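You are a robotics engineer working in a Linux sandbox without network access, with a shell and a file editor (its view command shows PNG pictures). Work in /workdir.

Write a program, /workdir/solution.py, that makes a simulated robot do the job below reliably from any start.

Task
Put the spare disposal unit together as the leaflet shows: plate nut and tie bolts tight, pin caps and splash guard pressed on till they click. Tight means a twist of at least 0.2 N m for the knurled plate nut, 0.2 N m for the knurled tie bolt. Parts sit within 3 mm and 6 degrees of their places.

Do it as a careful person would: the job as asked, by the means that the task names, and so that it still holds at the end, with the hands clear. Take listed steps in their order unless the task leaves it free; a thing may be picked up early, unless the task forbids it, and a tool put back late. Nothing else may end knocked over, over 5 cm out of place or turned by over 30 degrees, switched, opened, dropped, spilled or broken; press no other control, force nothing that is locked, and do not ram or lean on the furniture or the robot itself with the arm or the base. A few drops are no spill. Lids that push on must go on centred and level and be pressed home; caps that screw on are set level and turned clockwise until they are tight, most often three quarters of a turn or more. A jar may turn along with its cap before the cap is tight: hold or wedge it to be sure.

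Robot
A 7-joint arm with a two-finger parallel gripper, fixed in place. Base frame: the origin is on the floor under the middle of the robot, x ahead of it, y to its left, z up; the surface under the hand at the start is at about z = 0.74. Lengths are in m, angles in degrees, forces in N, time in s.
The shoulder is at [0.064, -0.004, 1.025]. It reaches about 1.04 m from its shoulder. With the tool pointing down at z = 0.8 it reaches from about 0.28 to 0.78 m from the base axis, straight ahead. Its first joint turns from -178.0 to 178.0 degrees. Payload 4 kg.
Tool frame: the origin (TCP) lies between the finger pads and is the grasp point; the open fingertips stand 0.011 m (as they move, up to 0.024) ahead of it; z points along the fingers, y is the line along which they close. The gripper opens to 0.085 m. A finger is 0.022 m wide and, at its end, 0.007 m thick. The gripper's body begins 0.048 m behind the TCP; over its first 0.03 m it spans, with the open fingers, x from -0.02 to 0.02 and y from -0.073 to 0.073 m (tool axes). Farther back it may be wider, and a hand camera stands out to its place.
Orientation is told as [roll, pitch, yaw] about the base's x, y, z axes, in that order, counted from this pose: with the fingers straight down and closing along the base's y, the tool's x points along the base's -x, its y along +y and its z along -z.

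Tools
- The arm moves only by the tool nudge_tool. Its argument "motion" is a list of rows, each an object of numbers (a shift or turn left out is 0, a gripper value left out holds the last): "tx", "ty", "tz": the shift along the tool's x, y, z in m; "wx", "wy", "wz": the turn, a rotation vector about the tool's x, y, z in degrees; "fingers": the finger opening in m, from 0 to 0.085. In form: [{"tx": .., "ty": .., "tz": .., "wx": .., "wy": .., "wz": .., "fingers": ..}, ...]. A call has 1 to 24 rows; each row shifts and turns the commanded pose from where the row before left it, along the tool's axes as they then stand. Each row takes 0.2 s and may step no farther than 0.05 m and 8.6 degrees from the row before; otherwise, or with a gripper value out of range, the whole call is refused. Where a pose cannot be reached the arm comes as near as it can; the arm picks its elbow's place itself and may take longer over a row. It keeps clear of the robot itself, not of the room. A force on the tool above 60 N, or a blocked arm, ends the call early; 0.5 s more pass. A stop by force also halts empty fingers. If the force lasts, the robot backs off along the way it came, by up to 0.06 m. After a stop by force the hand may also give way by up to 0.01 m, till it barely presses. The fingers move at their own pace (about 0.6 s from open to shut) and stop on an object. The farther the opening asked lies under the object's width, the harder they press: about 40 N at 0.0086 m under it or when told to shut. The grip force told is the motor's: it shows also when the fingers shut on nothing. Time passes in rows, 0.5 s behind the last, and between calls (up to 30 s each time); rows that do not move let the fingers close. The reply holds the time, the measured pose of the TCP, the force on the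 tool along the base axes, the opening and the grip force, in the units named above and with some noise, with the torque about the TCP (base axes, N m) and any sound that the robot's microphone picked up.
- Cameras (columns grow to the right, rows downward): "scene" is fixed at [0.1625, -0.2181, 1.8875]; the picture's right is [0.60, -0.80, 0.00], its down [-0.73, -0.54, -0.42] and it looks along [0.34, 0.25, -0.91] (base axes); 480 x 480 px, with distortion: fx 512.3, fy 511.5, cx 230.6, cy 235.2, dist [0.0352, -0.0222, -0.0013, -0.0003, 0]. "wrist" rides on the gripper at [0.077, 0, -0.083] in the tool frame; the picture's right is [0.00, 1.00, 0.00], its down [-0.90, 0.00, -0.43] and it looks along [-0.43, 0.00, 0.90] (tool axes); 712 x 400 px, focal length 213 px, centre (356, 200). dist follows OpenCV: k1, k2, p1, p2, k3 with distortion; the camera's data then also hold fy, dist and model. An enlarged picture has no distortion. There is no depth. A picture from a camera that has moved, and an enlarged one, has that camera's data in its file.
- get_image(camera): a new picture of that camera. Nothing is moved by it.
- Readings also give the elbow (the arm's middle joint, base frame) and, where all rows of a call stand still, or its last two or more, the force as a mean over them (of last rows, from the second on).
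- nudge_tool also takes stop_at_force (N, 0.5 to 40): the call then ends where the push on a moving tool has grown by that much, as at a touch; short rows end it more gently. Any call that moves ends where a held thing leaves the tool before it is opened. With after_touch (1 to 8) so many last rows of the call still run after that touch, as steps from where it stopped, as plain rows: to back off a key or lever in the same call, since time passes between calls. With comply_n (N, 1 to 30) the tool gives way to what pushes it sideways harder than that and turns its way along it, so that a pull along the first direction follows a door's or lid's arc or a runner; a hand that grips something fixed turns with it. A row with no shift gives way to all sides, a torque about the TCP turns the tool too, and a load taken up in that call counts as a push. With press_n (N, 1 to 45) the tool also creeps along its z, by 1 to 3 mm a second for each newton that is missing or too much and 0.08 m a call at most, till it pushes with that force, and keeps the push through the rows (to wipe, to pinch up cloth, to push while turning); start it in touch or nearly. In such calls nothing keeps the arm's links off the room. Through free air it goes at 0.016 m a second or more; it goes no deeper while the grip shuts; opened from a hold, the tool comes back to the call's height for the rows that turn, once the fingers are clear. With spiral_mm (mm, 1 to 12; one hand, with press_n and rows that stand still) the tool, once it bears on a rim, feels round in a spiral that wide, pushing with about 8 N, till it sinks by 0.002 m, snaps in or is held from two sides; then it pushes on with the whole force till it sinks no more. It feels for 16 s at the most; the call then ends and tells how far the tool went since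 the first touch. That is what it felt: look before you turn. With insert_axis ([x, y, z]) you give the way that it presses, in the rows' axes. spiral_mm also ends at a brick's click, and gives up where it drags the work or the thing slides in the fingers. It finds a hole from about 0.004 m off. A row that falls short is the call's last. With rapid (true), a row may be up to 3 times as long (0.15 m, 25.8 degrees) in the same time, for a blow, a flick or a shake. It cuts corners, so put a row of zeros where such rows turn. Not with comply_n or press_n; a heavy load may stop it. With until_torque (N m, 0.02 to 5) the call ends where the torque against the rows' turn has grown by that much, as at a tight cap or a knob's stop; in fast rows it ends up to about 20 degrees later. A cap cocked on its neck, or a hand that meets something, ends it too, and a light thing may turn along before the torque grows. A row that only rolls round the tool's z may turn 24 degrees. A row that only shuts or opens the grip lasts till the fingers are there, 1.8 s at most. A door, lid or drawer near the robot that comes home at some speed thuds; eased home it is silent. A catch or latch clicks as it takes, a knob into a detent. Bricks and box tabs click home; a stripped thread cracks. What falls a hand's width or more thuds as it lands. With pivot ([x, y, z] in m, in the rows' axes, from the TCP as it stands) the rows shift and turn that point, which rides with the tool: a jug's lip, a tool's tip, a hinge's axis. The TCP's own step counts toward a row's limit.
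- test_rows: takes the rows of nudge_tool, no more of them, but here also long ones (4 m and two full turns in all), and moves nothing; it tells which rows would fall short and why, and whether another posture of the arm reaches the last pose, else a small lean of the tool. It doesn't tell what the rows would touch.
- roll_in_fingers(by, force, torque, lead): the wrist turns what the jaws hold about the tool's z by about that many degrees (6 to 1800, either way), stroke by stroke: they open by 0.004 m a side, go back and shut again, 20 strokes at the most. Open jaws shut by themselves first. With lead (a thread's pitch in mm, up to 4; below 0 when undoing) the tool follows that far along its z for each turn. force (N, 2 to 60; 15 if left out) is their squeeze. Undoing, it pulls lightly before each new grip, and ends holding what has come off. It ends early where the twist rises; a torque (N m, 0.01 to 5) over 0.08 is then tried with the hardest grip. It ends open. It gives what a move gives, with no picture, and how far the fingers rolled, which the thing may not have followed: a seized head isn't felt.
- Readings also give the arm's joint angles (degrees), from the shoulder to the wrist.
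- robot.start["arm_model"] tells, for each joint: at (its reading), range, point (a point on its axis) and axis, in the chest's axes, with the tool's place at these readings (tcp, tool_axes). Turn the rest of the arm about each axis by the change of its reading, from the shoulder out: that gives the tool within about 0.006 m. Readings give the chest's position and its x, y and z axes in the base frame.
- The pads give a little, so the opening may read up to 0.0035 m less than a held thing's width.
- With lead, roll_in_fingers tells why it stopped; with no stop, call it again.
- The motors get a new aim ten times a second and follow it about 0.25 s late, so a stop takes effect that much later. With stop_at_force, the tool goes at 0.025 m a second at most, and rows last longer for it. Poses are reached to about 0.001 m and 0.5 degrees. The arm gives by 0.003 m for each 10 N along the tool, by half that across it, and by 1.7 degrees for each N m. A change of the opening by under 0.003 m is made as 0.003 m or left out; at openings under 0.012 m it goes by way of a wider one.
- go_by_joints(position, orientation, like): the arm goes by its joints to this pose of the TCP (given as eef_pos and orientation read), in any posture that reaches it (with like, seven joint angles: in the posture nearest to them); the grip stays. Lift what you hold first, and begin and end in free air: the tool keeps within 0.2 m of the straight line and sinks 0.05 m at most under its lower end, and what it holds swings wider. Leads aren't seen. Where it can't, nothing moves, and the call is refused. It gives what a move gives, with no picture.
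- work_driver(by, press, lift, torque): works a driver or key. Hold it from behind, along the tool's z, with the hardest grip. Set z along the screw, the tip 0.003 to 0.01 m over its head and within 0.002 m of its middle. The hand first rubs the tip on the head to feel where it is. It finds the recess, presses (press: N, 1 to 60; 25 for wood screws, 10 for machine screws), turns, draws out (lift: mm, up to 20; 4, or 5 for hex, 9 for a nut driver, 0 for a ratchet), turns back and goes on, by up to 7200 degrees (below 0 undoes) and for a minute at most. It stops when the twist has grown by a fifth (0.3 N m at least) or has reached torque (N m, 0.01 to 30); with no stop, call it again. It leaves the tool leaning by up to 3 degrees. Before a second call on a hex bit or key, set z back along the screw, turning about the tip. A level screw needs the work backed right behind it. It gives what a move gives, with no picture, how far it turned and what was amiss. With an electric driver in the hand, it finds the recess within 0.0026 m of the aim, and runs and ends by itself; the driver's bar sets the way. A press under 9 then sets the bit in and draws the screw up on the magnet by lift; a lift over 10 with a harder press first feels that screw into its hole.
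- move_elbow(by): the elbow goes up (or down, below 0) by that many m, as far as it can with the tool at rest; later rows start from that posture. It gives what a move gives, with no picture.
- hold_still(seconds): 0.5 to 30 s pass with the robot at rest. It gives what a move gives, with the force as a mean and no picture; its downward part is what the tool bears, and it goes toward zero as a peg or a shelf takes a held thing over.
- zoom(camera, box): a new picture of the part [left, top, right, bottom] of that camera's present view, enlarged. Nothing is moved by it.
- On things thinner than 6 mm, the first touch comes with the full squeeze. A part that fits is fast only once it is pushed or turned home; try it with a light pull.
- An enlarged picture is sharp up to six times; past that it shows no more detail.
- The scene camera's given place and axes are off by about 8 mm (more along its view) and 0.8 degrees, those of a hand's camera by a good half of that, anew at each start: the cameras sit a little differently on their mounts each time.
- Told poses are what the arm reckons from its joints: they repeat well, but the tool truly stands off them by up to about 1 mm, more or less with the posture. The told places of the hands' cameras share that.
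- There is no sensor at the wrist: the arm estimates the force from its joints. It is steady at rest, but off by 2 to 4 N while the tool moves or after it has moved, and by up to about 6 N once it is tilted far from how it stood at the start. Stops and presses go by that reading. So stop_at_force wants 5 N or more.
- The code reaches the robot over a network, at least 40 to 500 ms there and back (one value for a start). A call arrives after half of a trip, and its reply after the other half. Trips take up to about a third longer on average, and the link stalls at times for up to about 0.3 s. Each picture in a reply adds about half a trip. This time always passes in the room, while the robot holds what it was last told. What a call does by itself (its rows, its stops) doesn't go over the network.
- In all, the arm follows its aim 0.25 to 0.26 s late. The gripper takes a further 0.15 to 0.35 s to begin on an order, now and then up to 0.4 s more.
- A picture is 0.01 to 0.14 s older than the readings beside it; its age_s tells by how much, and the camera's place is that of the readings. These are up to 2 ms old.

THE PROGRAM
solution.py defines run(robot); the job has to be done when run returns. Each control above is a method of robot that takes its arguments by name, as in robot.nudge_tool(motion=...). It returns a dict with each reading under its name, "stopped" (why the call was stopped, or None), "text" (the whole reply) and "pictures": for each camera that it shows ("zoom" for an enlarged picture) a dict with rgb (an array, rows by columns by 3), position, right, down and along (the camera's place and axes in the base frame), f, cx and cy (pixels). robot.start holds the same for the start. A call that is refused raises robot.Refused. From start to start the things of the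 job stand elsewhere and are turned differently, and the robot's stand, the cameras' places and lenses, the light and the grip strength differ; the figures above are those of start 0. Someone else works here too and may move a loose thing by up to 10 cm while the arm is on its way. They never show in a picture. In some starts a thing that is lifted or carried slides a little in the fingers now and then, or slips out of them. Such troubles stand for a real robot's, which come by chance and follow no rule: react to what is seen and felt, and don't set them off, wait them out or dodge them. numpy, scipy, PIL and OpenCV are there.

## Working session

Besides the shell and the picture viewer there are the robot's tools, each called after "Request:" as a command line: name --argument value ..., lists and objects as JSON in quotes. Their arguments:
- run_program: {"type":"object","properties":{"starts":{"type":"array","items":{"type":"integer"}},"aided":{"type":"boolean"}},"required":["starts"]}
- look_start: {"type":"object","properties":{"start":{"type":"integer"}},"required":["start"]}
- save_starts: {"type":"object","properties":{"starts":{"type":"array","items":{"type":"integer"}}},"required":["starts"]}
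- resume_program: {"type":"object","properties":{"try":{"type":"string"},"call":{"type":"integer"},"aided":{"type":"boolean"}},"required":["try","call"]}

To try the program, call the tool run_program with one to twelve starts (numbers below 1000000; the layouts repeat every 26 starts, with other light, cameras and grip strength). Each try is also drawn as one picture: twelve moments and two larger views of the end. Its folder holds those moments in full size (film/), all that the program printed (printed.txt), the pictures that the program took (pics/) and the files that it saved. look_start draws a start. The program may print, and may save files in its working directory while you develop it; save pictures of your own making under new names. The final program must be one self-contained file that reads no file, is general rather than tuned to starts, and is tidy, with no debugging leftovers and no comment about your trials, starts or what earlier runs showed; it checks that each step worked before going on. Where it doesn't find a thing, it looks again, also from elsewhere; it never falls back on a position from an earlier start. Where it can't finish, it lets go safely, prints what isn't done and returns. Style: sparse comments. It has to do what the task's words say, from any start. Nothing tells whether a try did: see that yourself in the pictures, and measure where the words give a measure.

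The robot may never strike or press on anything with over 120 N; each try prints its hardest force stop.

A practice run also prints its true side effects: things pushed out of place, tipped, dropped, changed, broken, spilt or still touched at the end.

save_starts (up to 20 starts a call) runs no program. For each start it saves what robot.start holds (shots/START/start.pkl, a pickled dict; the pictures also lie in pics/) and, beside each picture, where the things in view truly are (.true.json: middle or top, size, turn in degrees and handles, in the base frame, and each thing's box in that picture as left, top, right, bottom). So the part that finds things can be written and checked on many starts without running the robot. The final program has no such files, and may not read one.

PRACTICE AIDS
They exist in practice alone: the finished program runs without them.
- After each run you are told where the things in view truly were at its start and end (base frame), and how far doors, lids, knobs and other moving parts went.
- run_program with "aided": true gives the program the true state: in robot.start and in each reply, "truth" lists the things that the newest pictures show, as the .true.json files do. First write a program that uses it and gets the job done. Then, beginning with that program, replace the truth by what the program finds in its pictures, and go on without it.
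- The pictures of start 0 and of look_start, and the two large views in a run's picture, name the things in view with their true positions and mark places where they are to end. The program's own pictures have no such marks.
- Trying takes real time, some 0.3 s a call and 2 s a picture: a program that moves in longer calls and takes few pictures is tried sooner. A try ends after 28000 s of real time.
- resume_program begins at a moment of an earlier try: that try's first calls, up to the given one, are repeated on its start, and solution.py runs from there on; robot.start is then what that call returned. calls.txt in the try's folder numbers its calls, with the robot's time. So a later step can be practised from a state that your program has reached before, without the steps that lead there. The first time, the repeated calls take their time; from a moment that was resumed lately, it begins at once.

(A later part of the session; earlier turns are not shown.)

```bash
cd /workdir; cat src/e_arm.py src/f_bench.py
```

```text
# ---------------------------------------------------------------- the arm

class Trouble(Exception):
    """A step did not work out."""


class Hopeless(Trouble):
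    """Trying again would not help."""


def between(A, B, share):
    turn = rotvec(A[:3, :3].T @ B[:3, :3])
    return pose(A[:3, 3] + share * (B[:3, 3] - A[:3, 3]), A[:3, :3] @ rot(share * turn))


def gap(A, B):
    return np.linalg.norm(B[:3, 3] - A[:3, 3]), np.linalg.norm(rotvec(A[:3, :3].T @ B[:3, :3]))


class Arm:
    def __init__(self, robot):
        self.robot, self.reply = robot, robot.start
        self.aim, self.clicks = self.tool, 0
        model = robot.start["arm_model"]
        points = 1000 * (np.array(model["point"] + [model["tcp"]]) + robot.start["chest position"])
        self.shoulder = np.r_[points[0, :2], points[1, 2]]
        self.upper, self.fore, self.hand = (np.linalg.norm(points[i + 2] - points[i]) for i in (1, 3, 5))

    @property
    def tool(self):
        R = Rotation.from_euler("xyz", self.reply["orientation"], degrees=True).as_matrix()
        return pose(1000 * np.array(self.reply["eef_pos"]), R @ DOWN)

    @property
    def opening(self):
        return 1000 * self.reply["grip_width"]

    def joints(self, T):
        """Joint angles with the elbow up, or None out of reach."""
        wrist = T[:3, 3] - self.hand * T[:3, 2] - self.shoulder
        cosine = (wrist @ wrist - self.upper ** 2 - self.fore ** 2) / (2 * self.upper * self.fore)
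        if abs(cosine) > 1:
            return None
        bend = math.acos(cosine)
        lift = math.atan2(math.hypot(*wrist[:2]), wrist[2]) - math.atan2(self.fore * math.sin(bend),
                                                                         self.upper + self.fore * cosine)
        R = (rotz(bearing(wrist)) @ rot([0, math.degrees(lift + bend), 0])).T @ T[:3, :3]
        return np.array([bearing(wrist), math.degrees(lift), 0, math.degrees(bend), -bearing(R[:, 2]), tilt_of(R),
                         wrap(180 - bearing([-R[2, 0], R[2, 1]]))])

    def forward(self, q):
        upper = rotz(q[0]) @ rot([0, q[1], 0])
        fore = upper @ rotz(-q[2]) @ rot([0, q[3], 0])
        R = fore @ rotz(-q[4]) @ rot([0, q[5], 0]) @ rotz(180 - q[6])
        return pose(self.shoulder + self.upper * upper[:, 2] + self.fore * fore[:, 2] + self.hand * R[:, 2], R)

    def room(self, T):
        """Degrees left before the elbow or the wrist nears its end or a stretched posture."""
        q = self.joints(T)
        if q is None:
            return -99.0
        return min(0.6 * (q[3] - 7), 141 - q[3], 125 - abs(q[4]), q[5] - 12, 113 - q[5])

    def call(self, name, **arguments):
        try:
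            self.reply = getattr(self.robot, name)(**arguments)
        except self.robot.Refused as refusal:
            raise Trouble("a move was refused (%s)" % refusal)
        self.clicks += any(sound in str(self.reply.get("heard")) for sound in ("snap", "click"))
        return self.reply

    def rows(self, poses, fingers=None):
        rows, last = [], self.aim
        for T in poses:
            step = inv(last) @ T
            values = np.r_[step[:3, 3] / 1000, rotvec(step[:3, :3])].tolist()
            rows.append(dict(zip(("tx", "ty", "tz", "wx", "wy", "wz"), values)))
            if fingers is not None:
                rows[-1]["fingers"] = float(np.clip(fingers, 0, 85)) / 1000
            last = T
        return rows

    def line(self, goal, stride=45.0, start=None):
        start = self.aim if start is None else start
        length, angle = gap(start, goal)
        n = int(max(length / stride, angle / 8)) + 1
        return [between(start, goal, (i + 1) / n) for i in range(n)]

    def course(self, start, goal):
        """The joint angles that go() passes on its way from start, which is near the present pose."""
        a, b = np.array(self.reply["joint angles"]), self.joints(goal)
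        if self.joints(self.aim) is not None:
            a += wrap(self.joints(start) - self.joints(self.aim))
        return np.linspace(a, b, int(np.abs(b - a) @ [0.8, 0.8, 0.5, 0.6, 0.3, 0.4, 0.1]) + 2)

    def swing(self, start, goal):
        poses = [self.forward(q) for q in self.course(start, goal)[:-1]]
        error = start[:3, 3] - poses[0][:3, 3]
        return [shifted(T, (1 - i / len(poses)) * error) for i, T in enumerate(poses)] + [goal]

    def go(self, goal):
        """Goes by the joints, in stages where the way bends too much for one, and by rows where that is refused."""
        course, way = self.course(self.aim, goal), self.swing(self.aim, goal)
        sag = min(way[0][2, 3], goal[2, 3]) - min(T[2, 3] for T in way)
        stages = np.linspace(0, len(way) - 1, max(len(way) // 70, int(sag / 35)) + 2).astype(int)
        for first, last in itertools.pairwise(stages):
            angles = Rotation.from_matrix(way[last][:3, :3] @ DOWN).as_euler("xyz", degrees=True)
            try:
                self.call("go_by_joints", position=(way[last][:3, 3] / 1000).tolist(), orientation=angles.tolist(),
                          like=course[last].tolist())
            except Trouble:
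                marks = [self.aim, *way[first + 3:last:3], way[last]]
                self.follow([T for a, b in itertools.pairwise(marks) for T in self.line(b, 45, a)])
            else:
                self.arrive(way[last])

    def arrive(self, goal):
        length, angle = gap(goal, self.tool)
        self.aim = self.tool if length > 1.6 or angle > 0.8 else goal
        stopped, force = self.reply["stopped"], np.array(self.reply["force"])
        if stopped and np.linalg.norm(force) > 15:
            self.call("nudge_tool", motion=self.rows(self.line(shifted(self.aim, 20 * unit(force)), 10)))
            self.aim = self.tool
        if stopped or length > 20 or angle > 6:
            raise Trouble("a move fell short (%s)" % (stopped or "out of reach"))

    def follow(self, poses, fingers=None):
        for batch in itertools.batched(poses + poses[-1:], 24):
            self.call("nudge_tool", motion=self.rows(batch, fingers))
            self.arrive(batch[-1])

    def move(self, goal, stride=30.0, fingers=None):
        """Moves straight through free air."""
        self.follow(self.line(goal, stride), fingers)

    def feel(self, poses, force):
        """Moves till it meets that force; tells whether it did."""
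        for batch in itertools.batched(poses, 24):
            if self.call("nudge_tool", motion=self.rows(batch), stop_at_force=force)["stopped"]:
                way = [between(a, b, s) for a, b in zip([self.aim, *batch], batch) for s in np.linspace(0, 1, 20)]
                self.aim = min(way, key=lambda T: gap(T, self.tool)[0])
                return True
            self.aim = batch[-1]
        return False

    def lower(self, goal, stride):
        """Feels its way to the goal and tells how far above it the tool ends."""
        # The force reading jumps at times without a touch, so a stop is put to the test.
        for force in (8, 13):
            if not self.feel(self.line(goal, stride), force) or gap(self.tool, goal)[0] < 1.2:
                break
        return self.tool[2, 3] - goal[2, 3]

    def grip(self, opening):
        self.call("nudge_tool", motion=self.rows([self.aim], opening))


class HandCamera:
    def __init__(self, arm):
        self.arm = arm
        self.lens = arm.robot.start["pictures"]["wrist"]
        self.correction = np.eye(4)
        self.offsets = []

    def look(self, points=None, box=None, most=6.0):
        """An enlarged picture that holds these points, or that box."""
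        tool, size = self.arm.tool, np.array(self.lens["rgb"].shape[1::-1], float)
        if box is None:
            q = apply(inv(tool @ MOUNT @ self.correction), points)
            uv = self.lens["f"] * q[:, :2] / np.maximum(q[:, 2:], 10) + [self.lens["cx"], self.lens["cy"]]
            low, high = uv.min(0).clip(0, size), uv.max(0).clip(0, size)
            half = size / 2 * np.clip(((high - low) / size).max(), 1 / most, 0.85)
            middle = np.clip((low + high) / 2, half, size - half)
            box = np.r_[middle - half, middle + half].tolist()
        picture = dict(self.arm.robot.zoom(camera="wrist", box=box)["pictures"]["zoom"])
        # The camera's place and the tool's are told from origins that lie slightly apart.
        self.offsets.append((tool @ MOUNT)[:3, 3] / 1000 - picture["position"])
        picture["position"] = picture["position"] + np.median(self.offsets, axis=0)
        tool = camera_pose(picture) @ inv(MOUNT)
        return View(picture, self.correction, tool, [(finger_shape(self.arm.opening), tool, 0.6)])


# ---------------------------------------------------------------- what stands where

COUNTS = {"bolt": 3, "cap": 2, "lug": 2}
SHELVES = {"motor": 86, "plate": 4, "rack": 12, "block": 40, "guard": 16, "hopper": 54, "mount": 9}
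# Many things look a little like the plain lug, and knurled edges show poorly from near.
LEEWAY = {"lug": -0.15, "nut": 0.05, "bolt": 0.05}
WIDE = [170, 38, 542, 247]
CUBE = np.array(list(itertools.product((-1, 1), repeat=3)))


class Thing:
    def __init__(self, kind, T):
        self.kind, self.shape, self.T = kind, SHAPES[kind], T
        self.on_unit, self.fast = kind == "motor", False

    @property
    def middle(self):
        return apply(self.T, self.shape.ball[0])

    @property
    def points(self):
        return apply(self.T, self.shape.points[::3])

    @property
    def toppled(self):
        return self.kind != "bolt" and tilt_of(self.T) > 45

    @property
    def resting_tilt(self):
        return min(TILTS[self.kind], key=lambda tilt: abs(tilt - tilt_of(self.T)))

    def clearance(self, balls):
        near = np.linalg.norm(balls[:, :3] - self.middle, axis=1) < balls[:, 3] + self.shape.ball[1] + 40
        if not near.any():
            return 40.0
        return (self.shape.distance(apply(inv(self.T), balls[near, :3])) - balls[near, 3]).min()

    def overlaps(self, other):
        core = self.middle + 0.85 * (self.points - self.middle)
        return max(np.mean(other.shape.distance(apply(inv(other.T), p)) < 1) for p in (core, self.points)) > 0.25


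class Bench:
    """The things on the table, how to see them and how to move among them."""

    def __init__(self, robot):
        self.arm = Arm(robot)
        self.camera = HandCamera(self.arm)
        self.scene = View(robot.start["pictures"]["scene"])
        self.things, self.misses, self.mishaps, self.lost = [], [], [], {}
        self.table, self.air, self.area = None, None, None
        self.held, self.grasp, self.width, self.target = None, None, None, None

    def all(self, kind):
        return [t for t in self.things if t.kind == kind]

    def the(self, kind):
        return self.all(kind)[0]

    def missing(self):
        return [kind for kind in LOOKS if len(self.all(kind)) < COUNTS.get(kind, 1)]

    def forget(self, thing):
        self.things.remove(thing)
        self.lost[thing.kind], self.held = thing.middle, None

    def lose(self, thing, why):
        self.misses.append((thing.kind, thing.T))
        self.forget(thing)
        raise Trouble(why)

    def loose(self, kind, near):
        """The nearest such part that is not yet on the unit."""
        if all(t.on_unit for t in self.all(kind)):
            self.search(kind, self.lost.get(kind))
        return min((t for t in self.all(kind) if not t.on_unit), key=lambda t: apart(t.T, near))

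    def free_spots(self, thing):
        """The two roomiest places for a part in the part of the table that is easily reached."""
        radius = 70 if thing.kind == "bolt" else thing.shape.ball[1]
        x, y, w, h = cv2.boundingRect(self.table)
        others, spots = [t for t in self.things if t is not thing], []
        for spot in itertools.product(range(x, x + w, 15), range(y, y + h, 15)):
            if 350 < math.dist(spot, self.arm.shoulder[:2]) < 620:
                ball = np.array([[*spot, TABLE + 10, radius]])
                room = min(cv2.pointPolygonTest(self.table, spot, True) - radius, *(t.clearance(ball) for t in others))
                spots.append((min(room, 35) - 0.03 * math.dist(spot, thing.middle[:2]), spot))
        best = max(spots)[1]
        return [np.array(best), np.array(max(s for s in spots if math.dist(s[1], best) > 25)[1])]

    # ---- moving

    def clearance(self, tools, opening, but=None):
        """The least gap that the hand, and what it holds, leaves at any of these poses."""
        balls = hand_balls(opening)
        if self.held and self.held is not but:
            load = apply(self.grasp, self.held.shape.points[::4])
            balls = np.vstack([balls, np.c_[load, np.zeros(len(load))]])
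        balls = np.vstack([np.c_[apply(T, balls[:, :3]), balls[:, 3]] for T in tools])
        gaps = [t.clearance(balls) for t in self.things if t not in (self.held, but)]
        gaps.append((balls[:, 2] - balls[:, 3] - TABLE)[balls[:, 3] > 5].min())
        return min(gaps)

    def within_reach(self, T, pivot=None):
        """That pose, leant about the pivot or the TCP till the arm reaches it."""
        axis = polar(1, bearing(apply(T, -self.arm.hand * UP) - self.arm.shoulder) + 90)
        poses = (nudged(T, np.r_[0, 0, 0, angle * axis], T[:3, 3] if pivot is None else pivot)
                 for angle in sorted(range(-50, 51), key=abs))
        return next((leant for leant in poses if self.arm.room(leant) >= 0), T)

    def lift(self, by):
        self.arm.move(self.within_reach(raised(self.arm.aim, by)), 15)

    def travel(self, goal, fingers=None):
        """Goes to a pose in free air, over whatever is in the way."""
        arm = self.arm
        opening = arm.opening if fingers is None else fingers
        least = min(0, self.clearance([arm.aim, goal], opening)) - 2
        levels = np.arange(max(TABLE + 125, min(arm.aim[2, 3], goal[2, 3])), TABLE + 500, 20)
        for wanted, level in itertools.product((22, 6), levels):
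            a, b = (self.within_reach(raised(T, max(0, level - T[2, 3]))) for T in (arm.aim, goal))
            if (min(arm.room(a), arm.room(b)) >= 0 and self.clearance(arm.swing(a, b), opening) >= wanted
                    and self.clearance(arm.line(a, 10) + arm.line(goal, 10, b), opening) >= least):
                break
        else:
            raise Trouble("there is no free way for the arm")
        if gap(arm.aim, a)[0] > 1 or fingers is not None and abs(fingers - arm.opening) > 2:
            arm.move(a, fingers=fingers)
        arm.go(b)
        arm.move(goal)

    # ---- looking

    def screen(self, view, but=None):
        view.screens[1:] = [(t.shape, t.T, 0.4) for t in self.things if t is not but]
        return view

    def look_at(self, thing, margin=6.0, points=None):
        if self.held:
            self.held.T = self.arm.tool @ self.grasp
        points = ((thing.points[::2] if points is None else points)[:, None] + margin * CUBE).reshape(-1, 3)
        view = self.camera.look(points, most=2.8 if thing.kind == "nut" else 6.0)
        if self.held:
            self.held.T = view.tool @ self.grasp
        return self.screen(view, thing)

    def look_down(self, place, height):
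        """A wide view from above that place, or from as near as the room is known to be free."""
        while self.air is not None and cv2.pointPolygonTest(self.air, place[:2].tolist(), True) < 0:
            place = place + 10 * unit(self.the("motor").middle - place)
        side = math.copysign(90, self.arm.reply["joint angles"][6])
        R = rotz(bearing(place[:2] - self.arm.shoulder[:2]) - side) @ DOWN @ rot([0, 10, 0])
        spot = np.array([*place[:2], TABLE])
        self.travel(self.within_reach(pose(spot + height * UP - R @ MOUNT[:3, 3], R), spot), 85)
        return self.camera.look(box=WIDE)

    def touches(self, thing):
        balls = np.c_[thing.points, np.zeros(len(thing.points))]
        return any(t.clearance(balls) < 3 for t in self.things if t is not thing)

    def postures(self, view, thing):
        """The fit for each way in which a thing may lie, with a bonus for the likelier ones."""
        kind = thing.kind
        if kind == "bolt" and tilt_of(thing.T) < 20:
            return [(0, standing(view, thing.T))]
        T = settle(view, kind, scan(view, thing.shape, [thing.T], 6, 0.6))
        sides = list(tumbled(view, kind, T))
        fits = [(0.03, settle(view, kind, true_up(view, kind, T))), *((0, T) for T in sides)]
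        if kind != "block" and self.touches(thing):
            fits += [(-0.08, leaning(view, kind, T)) for T in sides]
        return fits

    def recognise(self, thing):
        """Looks closely how a loose thing lies, and tells how well the picture bears that out."""
        view, kind, shape = self.look_at(thing, 10), thing.kind, thing.shape
        fits = [(evidence(view, shape, T) * min(1, share_in_view(view, shape, T) / 0.6), bonus, T)
                for bonus, T in self.postures(view, thing)]
        score, _, thing.T = max(fits, key=lambda f: f[0] + f[1])
        return score + LEEWAY.get(kind, 0) - 0.2 * (colour_share(view, kind, thing.T) < 0.3)

    def confirm(self, thing):
        if self.recognise(thing) < 0.4:
            self.lose(thing, "it is not where it was")

    def borne(self, thing):
        return underside(thing.kind, thing.T) < TABLE + 3 + RACK * (thing.kind == "gasket") or self.touches(thing)

    def plausible(self, thing, clear=False):
        """Whether a thing may be there. One that is clearly seen may lie in or round things of other kinds."""
        return self.borne(thing) and not any(thing.overlaps(t) for t in self.things if t.kind == thing.kind or not clear)

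    def add(self, thing, view):
        self.things.append(thing)
        if thing.kind == "gasket" and abs(thing.T[2, 3] - TABLE - RACK) < 4 and not self.touches(thing):
            self.things = [t for t in self.things if t.kind != "rack"]
            self.things.append(Thing("rack", find_rack(self.screen(view), thing.T)))

    def take_stock(self, views, kinds=LOOKS):
        """Adds the missing things that these views show."""
        for kind in (k for k in self.missing() if k in kinds):
            found = [(*f, view) for view in views for f in detect(self.screen(view), kind)]
            for score, T, view in sorted(found, key=lambda f: -f[0]):
                if score > LOOKS[kind][3] and kind in self.missing() and self.plausible(Thing(kind, T)):
                    self.add(Thing(kind, T), view)

    def arc(self, outward):
        """Places along an arc over the table."""
        middle = self.scene.on_level(self.scene.centre, TABLE) - self.arm.shoulder
        radius = np.clip(np.linalg.norm(middle[:2]), 420, 600) + outward
        way = math.copysign(1, bearing(middle) - bearing(self.arm.aim[:3, 3] - self.arm.shoulder))
        return [self.arm.shoulder + polar(radius, bearing(middle) + way * turn) for turn in range(-60, 61, 20)]

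    def sweep(self, outward):
        return [self.look_down(place, 430) for place in self.arc(outward)]

    def candidates(self, view, kind):
        """What may be such a thing in a wide view."""
        shelves = [round(t.T[2, 3]) + SHELVES[t.kind] for t in self.things
                   if t.kind in SHELVES and view.covers(view.project(t.middle))]
        things = [Thing(kind, T) for score, T in detect(view, kind, shelves) if score > 0.38 * LOOKS[kind][3]]
        things = list(filter(self.borne, things))[:3]
        if kind == "bolt":
            holes = [block.T @ pose((x, 0, 6)) for block in self.all("block") for x in BLOCK_HOLES]
            holes += [self.the("motor").T @ pose(polar(EAR_RADIUS, ear, 102)) for ear in EARS]
            things += [Thing(kind, T) for T in holes if colour_share(view, kind, T) > 0.4]
        return things

    def search(self, kind, near):
        """Looks for a missing thing from above a place, from round it, and then all over the table."""
        motor = self.the("motor")
        places = [] if near is None else [near] + [near + polar(110, a) for a in (0, 120, 240)]
        places += [motor.middle + polar(150, a) for a in range(0, 360, 72)] + self.arc(-110) + self.arc(70)[::-1]
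        seen = [(-math.inf, None, None)]
        for place in places:
            view = self.screen(self.look_down(place, 330))
            for thing in self.candidates(view, kind):
                if (score := self.recognise(thing)) > 0.42 and self.plausible(thing, score > 0.68):
                    misses = sum(k == kind and apart(T, thing.T) < 8 for k, T in self.misses)
                    seen.append((score - 0.04 * misses, thing, view))
                if seen[-1][0] > 0.7:
                    break
            score, thing, view = max(seen, key=lambda s: s[0])
            if score > 0.54:
                break
        if not thing:
            raise Hopeless("it was not found")
        self.add(thing, view)

    def calibrate(self, views):
        """Finds how the hand camera really sits, from views of the motor from all sides."""
        motor = self.the("motor")
        views = [v for v in views if share_in_view(self.screen(v, motor), motor.shape, motor.T) > 0.8]
        facing = bearing(motor.T[:3, 3] - self.arm.shoulder)
        side = math.copysign(1, self.arm.reply["joint angles"][6])
        for turn, lean, height in ((140, 0, 175), (50, 10, 190), (-50, 0, 175), (-140, -10, 200)):
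            R = rotz(facing - side * turn) @ DOWN @ rot([0, lean, 0])
            self.travel(self.within_reach(pose(motor.T[:3, 3] + polar(-15, facing, height), R)))
            views.append(self.look_at(motor, 10))
        for span in (24, 3):
            sightings = []
            for view in views:
                poses = [shifted(motor.T, z * view.camera[:3, 2]) for z in range(-span, span + 1, 3)]
                T = scan(view, motor.shape, poses, span, 1.2, view.camera[:3, :2].T)
                sightings.append(fit([view], motor.shape, T, [5, 5, 5, 0.7, 0.7, 1.5], (8, 6, 5, 4, 3, 2, 2),
                                     pivot=apply(T, 105 * UP)))
            scores = np.array([shown(v, motor.shape, T, 1.5) for v, T in zip(views, sightings)])
            good = np.flatnonzero(scores > 0.75 * scores.max())
            self.camera.correction, motor.T = solve_mount([views[i] for i in good], [sightings[i] for i in good])
            for view in views:
                view.camera = view.told @ self.camera.correction
        motor.T = max((motor.T @ pose(R=rotz(turn)) for turn in (0, 120, 240)),
                      key=lambda T: sum(shown(v, OUTLET, T @ OUTLET_PLACE, 2.5) for v in views))

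    def survey(self):
        views = []
        for outward in (0, -110, 80):
            views += self.sweep(outward)
            self.take_stock(views, ["motor"])
            if self.all("motor"):
                break
        else:
            raise Trouble("the motor was not found")
        self.calibrate(views)
        for view in views:
            view.camera = view.told @ self.camera.correction
        self.take_stock(views, ["gasket"])
        work = np.vstack([t.points for t in self.things])
        self.things.append(Thing("leaflet", find_leaflet(views, self.scene, work)))
        self.take_stock(views)
        for outward in (-130, 60):
            if self.missing():
                self.take_stock(self.sweep(outward))
        self.mark_out()
        while self.missing():
            self.search(self.missing()[0], None)
            self.mark_out()

    def mark_out(self):
        """Outlines the table, the air that the camera may enter, and the area for the wrist."""
        feet = np.vstack([t.points[t.points[:, 2] < TABLE + 30] for t in self.things])
        self.table, self.air, self.area = (cv2.convexHull(np.vstack([feet, *more])[:, :2].astype(np.float32))
                                           for more in ([], self.arc(0), [self.arm.shoulder]))
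```

```bash
cd /workdir; cat src/g_hand.py
```

```text
# ---------------------------------------------------------------- handling the parts

# A grip: distance from the part's axis, width, the heights between which it holds, and from which sides.
Grip = namedtuple("Grip", "radius width low top sides", defaults=[range(0, 360, 15)])
# push: distance from the axis and opening at which the fingertips press on the part's top.
# seat: its height on its base; entry and release: how far above that it engages and is let go.
Part = namedtuple("Part", "name grips push base seat entry release")
PARTS = {
    "seal": Part("shaft seal", [Grip(0, 30, 1.5, 8)], (0, 14), "motor", 85.5, 36.5, 0),
    "plate": Part("turning plate", [Grip(0, 28, 5.5, 15, np.arange(7.5, 360, 15))], (0, 14), "motor", 93.3, 28.7, 0),
    "nut": Part("plate nut", [Grip(0, 26, 8, 20)], None, "motor", 109.3, 12.7, 9),
    "lug": Part("swivel lug", [Grip(0, 26.8, 2, 10, (90, 270)), Grip(0, 12.9, 2, 10, (0, 180))],
                (0, 14), "plate", 4, 18, 0),
    "cap": Part("pin cap", [Grip(0, 14, 3, 11)], (0, 0), "plate", 14.3, 8, 1.5),
    "ring": Part("slotted ring", [Grip(48.9, 5.3, 20, 35)], (49.5, 0), "motor", 85.3, 19.7, 0),
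    "gasket": Part("gasket", [Grip(56.4, 11.2, -3, 5.5), Grip(56.4, 11.2, 1.5, 5.5)],
                   (48.9, 12), "motor", 105, 15.5, 14.0),
    "hopper": Part("hopper", [Grip(39.8, 6.4, 64, 86)], (0, 74), "motor", 110.9, 13.1, 0),
    "bolt": Part("tie bolt", [Grip(0, 25, 76, 88), Grip(0, 6, 45, 63), Grip(0, 6, 20, 40)],
                 None, "motor", 95.7, 9.3, 5.3),
    "mount": Part("mounting ring", [Grip(48.9, 13.4, 4, 9)], (39.8, 13), "hopper", 54, 32, 28.6),
    "guard": Part("splash guard", [Grip(34, 28, 6, 16)], (0, 74), "hopper", 75, 11, 7),
}
PITCH = {"nut": 1.5, "bolt": 1.0}
CLICKING = ("cap", "guard")
LEANS = (0, -8, 8, -15, 15, -22, 22, -30, 30, -38, 38)
STAND_OFF = 70
ASIDE = ((0, 0), (0, 0), (1, 0), (-1, 0), (0, 1), (0, -1), (2, 0), (-2, 0))
Plan = namedtuple("Plan", "grasp width seat")
Site = namedtuple("Site", "base place entry release")


def takes(thing, grip, leans):
    """Tool poses that take a resting part in that grip, leaning by these angles from its axis."""
    T, tip, lying = thing.T, finger_tip(grip.width), tilt_of(thing.T) > 45
    for side, flip, lean in itertools.product(grip.sides, (0, 180) if grip.radius else (0,), leans):
        R = T[:3, :3] @ rotz(side - 90 + flip) @ DOWN @ rot([0, lean, 0])
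        middle = apply(T, polar(grip.radius, side, (grip.low * (not thing.toppled) + grip.top) / 2))
        dip = (grip.width / 2 + 12.5) * abs(R[2, 1])
        if lying:
            floor = max(thing.points[:, 2].min() + 2 + dip, middle[2] - 10)
        else:
            floor = max(apply(T, polar(grip.radius, side, grip.low))[2], TABLE + 1 + dip)
        if -R[2, 2] > (0.9 if thing.toppled else 0.45) and middle[2] > floor + (2 if lying else -2):
            along = np.clip(-12 * R[2, 0], -3, 3)
            depth = (middle[2] - floor - (11 - abs(along)) * abs(R[2, 0])) / -R[2, 2]
            yield pose(middle - R @ [along, 0, tip - depth], R)


def pinches(thing):
    """Tool poses that pinch a small part from any side, however it lies, with their widths and bites."""
    body = apply(thing.T, (HEAD if thing.kind == "bolt" else thing.shape).points)
    for side, lean in itertools.product(range(0, 360, 15), range(-40, 73, 8)):
        R, slant = rotz(bearing(thing.T[:, 1]) + side) @ DOWN @ rot([0, lean, 0]), math.sin(math.radians(lean))
        width = np.ptp(body @ R[:, 1])
        foot = np.r_[body.mean(0)[:2] + 3 * R[:2, 2], body[:, 2].min() + 1.5 + (11 - 9 * abs(slant)) * abs(slant)]
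        for back in range(0, 21, 4) if width < 40 else ():
            tip = foot - R @ [-9 * slant, 0, back]
            held = (body - tip) @ R
            if (bite := -held[np.abs(held[:, 0]) < 10, 2].min(initial=0)) > 3:
                yield pose(tip - finger_tip(width) * R[:, 2], R), width, bite


def free_opening(kind, width):
    """The opening at which the fingers can be lifted off a part."""
    return (25 if kind == "bolt" else width) + 8


def period_of(kind):
    return 0 if kind == "bolt" else LOOKS[kind][2]


def seat_of(site, base=None):
    base = site.base.T if base is None else base
    return pose(base[:3, 3], rotz(bearing(base[:, 0]))) @ pose(site.place)


def ends(site, kind):
    """The poses in which a part may be let go at a site."""
    return [seat_of(site) @ pose(site.release * UP, rotz(turn)) for turn in range(0, 360, period_of(kind) or 15)]


def aligned(seat, thing):
    """The seat, turned as near to a part's pose as that part's symmetry allows."""
    turn, period = rotvec(seat[:3, :3].T @ thing.T[:3, :3])[2], period_of(thing.kind)
    return seat @ pose(R=rotz(period * round(turn / period) if period else turn))


class Handler(Bench):
    """Picks parts up and puts them down."""

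    def over_unit(self, seat):
        """How far above that seat a part clears the whole unit."""
        return max(t.points[:, 2].max() for t in self.things if t.on_unit) + 12 - seat[2, 3]

    def strain(self, T, rise):
        lean, wrist = 180 - tilt_of(T), apply(T, -self.arm.hand * UP)
        room = min(self.arm.room(T), self.arm.room(raised(T, rise)))
        if room < 0 or cv2.pointPolygonTest(self.area, wrist[:2].tolist(), True) < -140:
            return math.inf
        room = min(room, 165 - 0.4 * lean - abs(self.arm.joints(T)[6]))
        mishaps = sum(apart(M, T) < 15 and abs(M[2, 3] - T[2, 3]) < 70 and gap(M, T)[1] < 40 for M in self.mishaps)
        return math.inf if room < 0 else 0.1 * max(0, 10 - room) + (lean / 20) ** 1.5 + 1.5 * mishaps

    def crowding(self, T, opening, but=None):
        room = self.clearance([raised(T, h) for h in (*range(0, 50, 5), 60, 75, 95, 120, 150)], opening, but)
        return math.inf if room < 0 else 0.4 * max(0, 3.5 - room) + 3 * max(0, 1 - room)

    def hindrance(self, T, width, thing):
        """As crowding, for fingers that must also catch nothing else as they close."""
        return math.inf if self.clearance([T], width + 4, thing) < 0 else self.crowding(T, width + 10)

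    def easiest(self, poses, rise, opening, but, extra=lambda T: 0.0):
        """The hand pose that is best reached from above."""
        roll = self.arm.reply["joint angles"][6]
        costs = [(self.strain(T, rise) + self.crowding(T, opening, but) + extra(T)
                  + abs(self.arm.joints(T)[6] - roll) / 400, T) for T in poses if self.strain(T, rise) < math.inf]
        cost, best = min(costs, key=lambda c: c[0], default=(math.inf, None))
        if cost == math.inf:
            raise Trouble("the hand has no room there")
        return best

    def plan(self, thing, seats, leans=None):
        """The easiest grasp that also lets the hand bring the part down to one of the seats."""
        arm, options, known = self.arm, [], {}

        def once(measure, T, *more):
            key = (measure.__name__, *np.round(T[:3].ravel(), 2))
            if key not in known:
                known[key] = measure(T, *more)
            return known[key]

        rise = max(self.over_unit(seats[0]), 45)
        leans = leans or (range(-60, 11, 10) if thing.kind == "bolt" else LEANS)
        picks = [(rank, grip.width, pick) for rank, grip in enumerate(PARTS[thing.kind].grips)
                 for pick in takes(thing, grip, leans)]
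        for rank, width, pick in picks:
            grasp, strain = inv(pick) @ thing.T, self.strain(pick, 45) + 2 * rank + 15 * abs(pick[2, 1])
            for seat in seats if strain < math.inf else ():
                place = seat @ inv(grasp)
                cost = strain + once(self.strain, place, rise) if abs(place[2, 1]) < 0.3 else math.inf
                if cost < math.inf:
                    roll = [arm.reply["joint angles"][6], once(arm.joints, pick)[6], once(arm.joints, place)[6]]
                    options.append((cost + np.abs(np.diff(roll)).sum() / 400, pick, place, Plan(grasp, width, seat)))
        least, best = math.inf, None
        for cost, pick, place, plan in sorted(options, key=lambda o: o[0]):
            if cost >= least:
                break
            cost += once(self.hindrance, pick, plan.width, thing)
            if cost < least:
                openings = plan.width, free_opening(thing.kind, plan.width)
                cost += max(once(self.crowding, place, opening, thing) for opening in openings)
            if cost < least:
                least, best = cost, plan
        return best

    def pick(self, thing, plan):
        arm, (grasp, width, _) = self.arm, plan
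        self.travel(raised(thing.T @ inv(grasp), 45), width + 10)
        self.confirm(thing)
        goal = thing.T @ inv(grasp)
        if gap(arm.aim, goal)[1] > 20 or min(self.clearance([goal], width + more, thing) for more in (4, 10)) < -1:
            raise Trouble("it lies otherwise than it seemed")
        arm.move(raised(goal, 32))
        if arm.lower(goal, 5) > 2:
            self.lose(thing, "the fingers met something")
        # A hard grip squashes the seal's bore.
        arm.grip(width - (4 if thing.kind == "seal" else 9))
        lag = inv(arm.tool) @ goal
        self.grasp = pose(lag[:3, 3] * [1, 0, 1], rot(rotvec(lag[:3, :3]) * [0, 1, 0])) @ grasp
        self.held, self.width, self.target = thing, width, None
        if not self.holds():
            self.lose(thing, "the fingers did not close on it")
        arm.move(raised(arm.aim, 45), 20)

    def holds(self):
        return max(1, self.width - 6) < self.arm.opening < self.width + 3 and self.arm.reply["gripper_force"] > 2

    def check_grasp(self):
        """Sees how the held part sits in the fingers."""
        thing = self.held
        if not self.holds():
            raise Trouble("it slipped out of the fingers")
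        view = self.look_at(thing, 8)
        axes, pivot = view.tool[:3, :3], apply(view.tool, 18 * UP)
        fits = []
        for span, swings in ((1.5, [0]), (7, range(-15, 16, 3))):
            poses = [nudged(thing.T, np.r_[0, 0, 0, axes @ [side, swing, 0]], pivot)
                     for swing in swings for side in ((-1.5, 0, 1.5) if thing.kind == "bolt" else [0])]
            T = scan(view, thing.shape, poses, span, 0.5, axes[:, [0, 2 if span > 2 else 1]].T)
            T = true_up(view, thing.kind, scan(view, thing.shape, [T], 0.5, 0.25, axes[:, :2].T))
            T = fit([view], thing.shape, T, [0.6 * span, 0.5, 0.6 * span, 1, 2, 1], (8, 6, 4, 3, 2, 2), axes, pivot)
            fits.append((shown(view, thing.shape, T) - 0.015 * span - 0.0008 * gap(thing.T, T)[1] ** 2, T))
        score, thing.T = max(fits, key=lambda f: f[0])
        if score < 0.25:
            raise Trouble("it does not sit well in the fingers")
        self.grasp = inv(view.tool) @ thing.T

    def release(self):
        thing, arm = self.held, self.arm
        thing.T, self.held = arm.tool @ self.grasp, None
        arm.grip(free_opening(thing.kind, self.width))
        self.lift(35)

    def set_down(self, rests):
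        """Puts the held part on the table, in one of these poses."""
        thing, arm = self.held, self.arm
        self.target, opening = None, free_opening(thing.kind, self.width)
        goal = self.easiest([raised(T, 1) @ inv(self.grasp) for T in rests], 45, opening, thing)
        self.travel(raised(goal, 45))
        arm.lower(raised(goal, max(0, TABLE - apply(goal, hand_balls(arm.opening)[:, :3])[:, 2].min())), 4)
        self.release()
        thing.T = goal @ self.grasp
        topple = (thing.resting_tilt - tilt_of(thing.T)) * unit(np.cross(UP, thing.T[:3, 2]))
        T = nudged(thing.T, np.r_[0, 0, 0, topple], thing.middle)
        thing.T = raised(T, TABLE - underside(thing.kind, T))

    def rests(self, thing, tilt):
        spins = range(0, 180, 30) if thing.resting_tilt == 180 else [0]
        return [rest(thing.kind, spot, turn, tilt) @ pose(R=rotz(spin))
                for spot in self.free_spots(thing) for turn in range(0, 360, 30) for spin in spins]

    def sight(self, site):
        """Where a seat is, as seen from the hand's present place."""
        base, mouth = site.base, apply(seat_of(site), site.entry * UP)
        view = self.look_at(base, 25, mouth[None]) if self.held.kind == "bolt" else self.look_at(base)
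        if base.kind == "plate":
            base.T = pose(base.T[:3, 3], true_up(view, base.kind, base.T)[:3, :3])
        T = scan(view, base.shape, [base.T], 1.0, 0.25, view.camera[:3, :2].T)
        sigma = [0.5, 0.5, 0.3, 0, 0, 2 * (base.kind == "plate")]
        return seat_of(site, fit([view], base.shape, T, sigma, (4, 3, 2, 2)))

    def bring_near(self, base):
        """Carries the held part low over the table, for as much of the way as is free."""
        arm, middle = self.arm, apply(self.arm.aim @ self.grasp, self.held.shape.ball[0])
        turn = wrap(bearing(base.middle - arm.shoulder) - bearing(middle - arm.shoulder))
        way = arm.line(nudged(arm.aim, np.r_[(base.middle - middle)[:2], 0, 0, 0, turn], middle), 10)
        free = list(itertools.takewhile(lambda T: arm.room(T) >= 0 and self.clearance([T], arm.opening) > 12, way))
        if len(free) > 8:
            arm.move(free[-5])

    def carry(self, site, end):
        self.target = site
        self.bring_near(site.base)
        self.travel(raised(end, max(site.entry - site.release + 12, self.over_unit(end))) @ inv(self.grasp))
        self.check_grasp()

    def insert(self, site):
        """Brings the held part down to where it is let go, and tells its seat."""
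        thing, arm, depth = self.held, self.arm, site.entry - site.release
        goal = raised(aligned(seat_of(site), thing), site.release) @ inv(self.grasp)
        for aside in ASIDE:
            if arm.room(raised(goal, depth + 6)) < -4 or self.clearance([goal], arm.opening, thing) < -3:
                raise Trouble("the hand has no room there")
            arm.lower(raised(goal, depth + 6), 5)
            self.check_grasp()
            seat = aligned(self.sight(site), thing)
            goal = shifted(raised(seat, site.release) @ inv(self.grasp), rotz(bearing(arm.aim[:, 1]) + 90)[:, :2] @ aside)
            arm.move(raised(goal, depth + 3))
            for above in (depth - 8, 0) if depth > 30 else (0,):
                if (short := arm.lower(raised(goal, above), 2)) > 2:
                    break
            print("DEPTH", thing.kind, (arm.tool[:3, 3] - goal[:3, 3]).round(2))
            if not self.holds():
                raise Trouble("it slipped out of the fingers")
            if short < 2:
                return seat
            arm.move(raised(goal, depth + 9), 10)
        raise Trouble("it does not go into its place")

    def inspect(self, thing, seat, entry):
        """Looks how a part stands over its seat."""
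        view = self.look_at(thing, 10)
        heights = np.arange(0, min(entry, 36) + 3, 1.5)
        square, askew = [raised(seat, h) for h in heights], []
        if thing.kind in ("gasket", "mount", "ring", "guard"):
            askew = [raised(seat, h) @ pose(R=rot(polar(tilt, side)))
                     for h in heights[2::2] for tilt in (4, 8) if h > 0.7 * tilt for side in range(0, 360, 45)]
        if thing.kind == "bolt" and not thing.fast:
            askew = [nudged(raised(seat, h), np.r_[0, 0, 0, polar(tilt, side)], apply(seat, 66 * UP))
                     for h in (1, 9) for tilt in range(2, 17, 2) for side in range(0, 360, 15)]
        fits = []
        for poses in filter(None, (square, askew)):
            T = true_up(view, thing.kind, scan(view, thing.shape, poses, 0.5, 0.5))
            T = fit([view], thing.shape, T, [0.6, 0.6, 1.5, 1, 1, 2 if period_of(thing.kind) else 0])
            fits.append((shown(view, thing.shape, T), 0.75 if poses is askew else 1.0, T))
        score, _, thing.T = max(fits, key=lambda f: f[0] * f[1])
        if score + LEEWAY.get(thing.kind, 0) < 0.4 and not thing.fast:
            self.lose(thing, "it is not seen in its place")

    def stands(self, thing):
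        """The holes of the block, in which a lying bolt can be stood up."""
        if thing.kind != "bolt" or tilt_of(thing.T) < 45:
            return []
        block = self.loose("block", thing.T)
        self.look_down(block.middle, 270)
        self.confirm(block)
        return [Site(block, (x, 0, 6), 34, 4) for x in BLOCK_HOLES]

    def regrasp(self, thing, site):
        """Leaves a part where it can be taken in a better grasp."""
        stands = self.stands(thing)
        for stand in stands:
            if plan := self.plan(thing, ends(stand, thing.kind)):
                self.pick(thing, plan)
                self.carry(stand, plan.seat)
                seat = self.insert(stand)
                self.release()
                thing.T = seat
                return
        # A toppled part is turned most of the way on to its next side, and settles there.
        tilt = thing.resting_tilt - 70 * thing.toppled
        for onward in [site] + stands[:1]:
            rests = [T for T in self.rests(thing, tilt)
                     if thing.kind != "bolt" or self.plan(Thing(thing.kind, T), ends(onward, thing.kind))]
            if plan := rests and self.plan(thing, rests, range(-180, 180, 10)):
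                self.pick(thing, plan)
                return self.set_down([plan.seat])
        self.draw_out(thing)

    def way_out(self, thing):
        """The easiest pinch that the hand reaches along its own axis, as pose and width."""
        least, best = math.inf, None
        for T, width, bite in pinches(thing):
            way = [T @ pose(-back * UP) for back in range(0, STAND_OFF + 1, 5)]
            cost = self.strain(T, 0) + self.strain(way[-1], 45) + 0.7 * max(0, 12 - bite)
            if cost < least and min(self.clearance([T], width + more, thing) for more in (0, 9)) >= 0:
                if (room := self.clearance(way, width + 9)) >= 0:
                    cost += self.crowding(way[-1], width + 9) + 2 * max(0, 3 - room)
                    least, best = (cost, (T, width)) if cost < least else (least, best)
        return best

    def draw_out(self, thing):
        """Takes a part out of a tight corner and leaves it in the open."""
        if not (way := self.way_out(thing)):
            self.lose(thing, "it lies where the hand cannot take it")
        arm, (goal, width), seen = self.arm, way, focus(thing.kind, thing.T)
        self.travel(goal @ pose(-STAND_OFF * UP), width + 9)
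        self.confirm(thing)
        goal = shifted(goal, (focus(thing.kind, thing.T) - seen) * [1, 1, 0])
        arm.move(goal @ pose(-STAND_OFF * UP))
        arm.lower(goal, 5)
        arm.grip(width - 12)
        self.held, self.grasp, self.width, self.target = thing, inv(arm.tool) @ thing.T, width, None
        if arm.reply["gripper_force"] < 2:
            self.lose(thing, "the fingers did not close on it")
        self.width = arm.opening
        arm.move(goal @ pose(-STAND_OFF * UP), 10)
        self.set_down([nudged(thing.T, np.r_[spot - seen[:2], TABLE - underside(thing.kind, thing.T), 0, 0, turn], seen)
                       for spot in self.free_spots(thing) for turn in range(0, 360, 30)])
        self.lose(thing, "it had to be moved first")

    def fetch(self, thing, site):
        """Takes a part and carries it over that site."""
        for _ in range(5):
            if plan := not thing.toppled and self.plan(thing, ends(site, thing.kind)):
                self.pick(thing, plan)
                return self.carry(site, plan.seat)
            self.regrasp(thing, site)
        raise Trouble("no grasp brings it to its place")

    def recover(self):
        """Gets the hand free and empty after a mishap."""
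        arm, thing, site = self.arm, self.held, self.target
        if thing:
            thing.T = arm.tool @ self.grasp
        if thing and self.holds():
            self.lift(np.clip(self.over_unit(thing.T), 0, 110))
            return self.set_down(self.rests(thing, thing.resting_tilt))
        if thing:
            self.forget(thing)
        arm.grip(free_opening(thing and thing.kind, arm.opening))
        self.lift(40 * (arm.aim[2, 3] < TABLE + 300))
        if thing and site and site.base.on_unit and apart(thing.T, seat_of(site)) < 50:
            # It may have fallen into its place.
            thing.T = aligned(seat_of(site), thing)
            self.things.append(thing)
            self.inspect(thing, thing.T, site.entry)
            thing.on_unit = True
```

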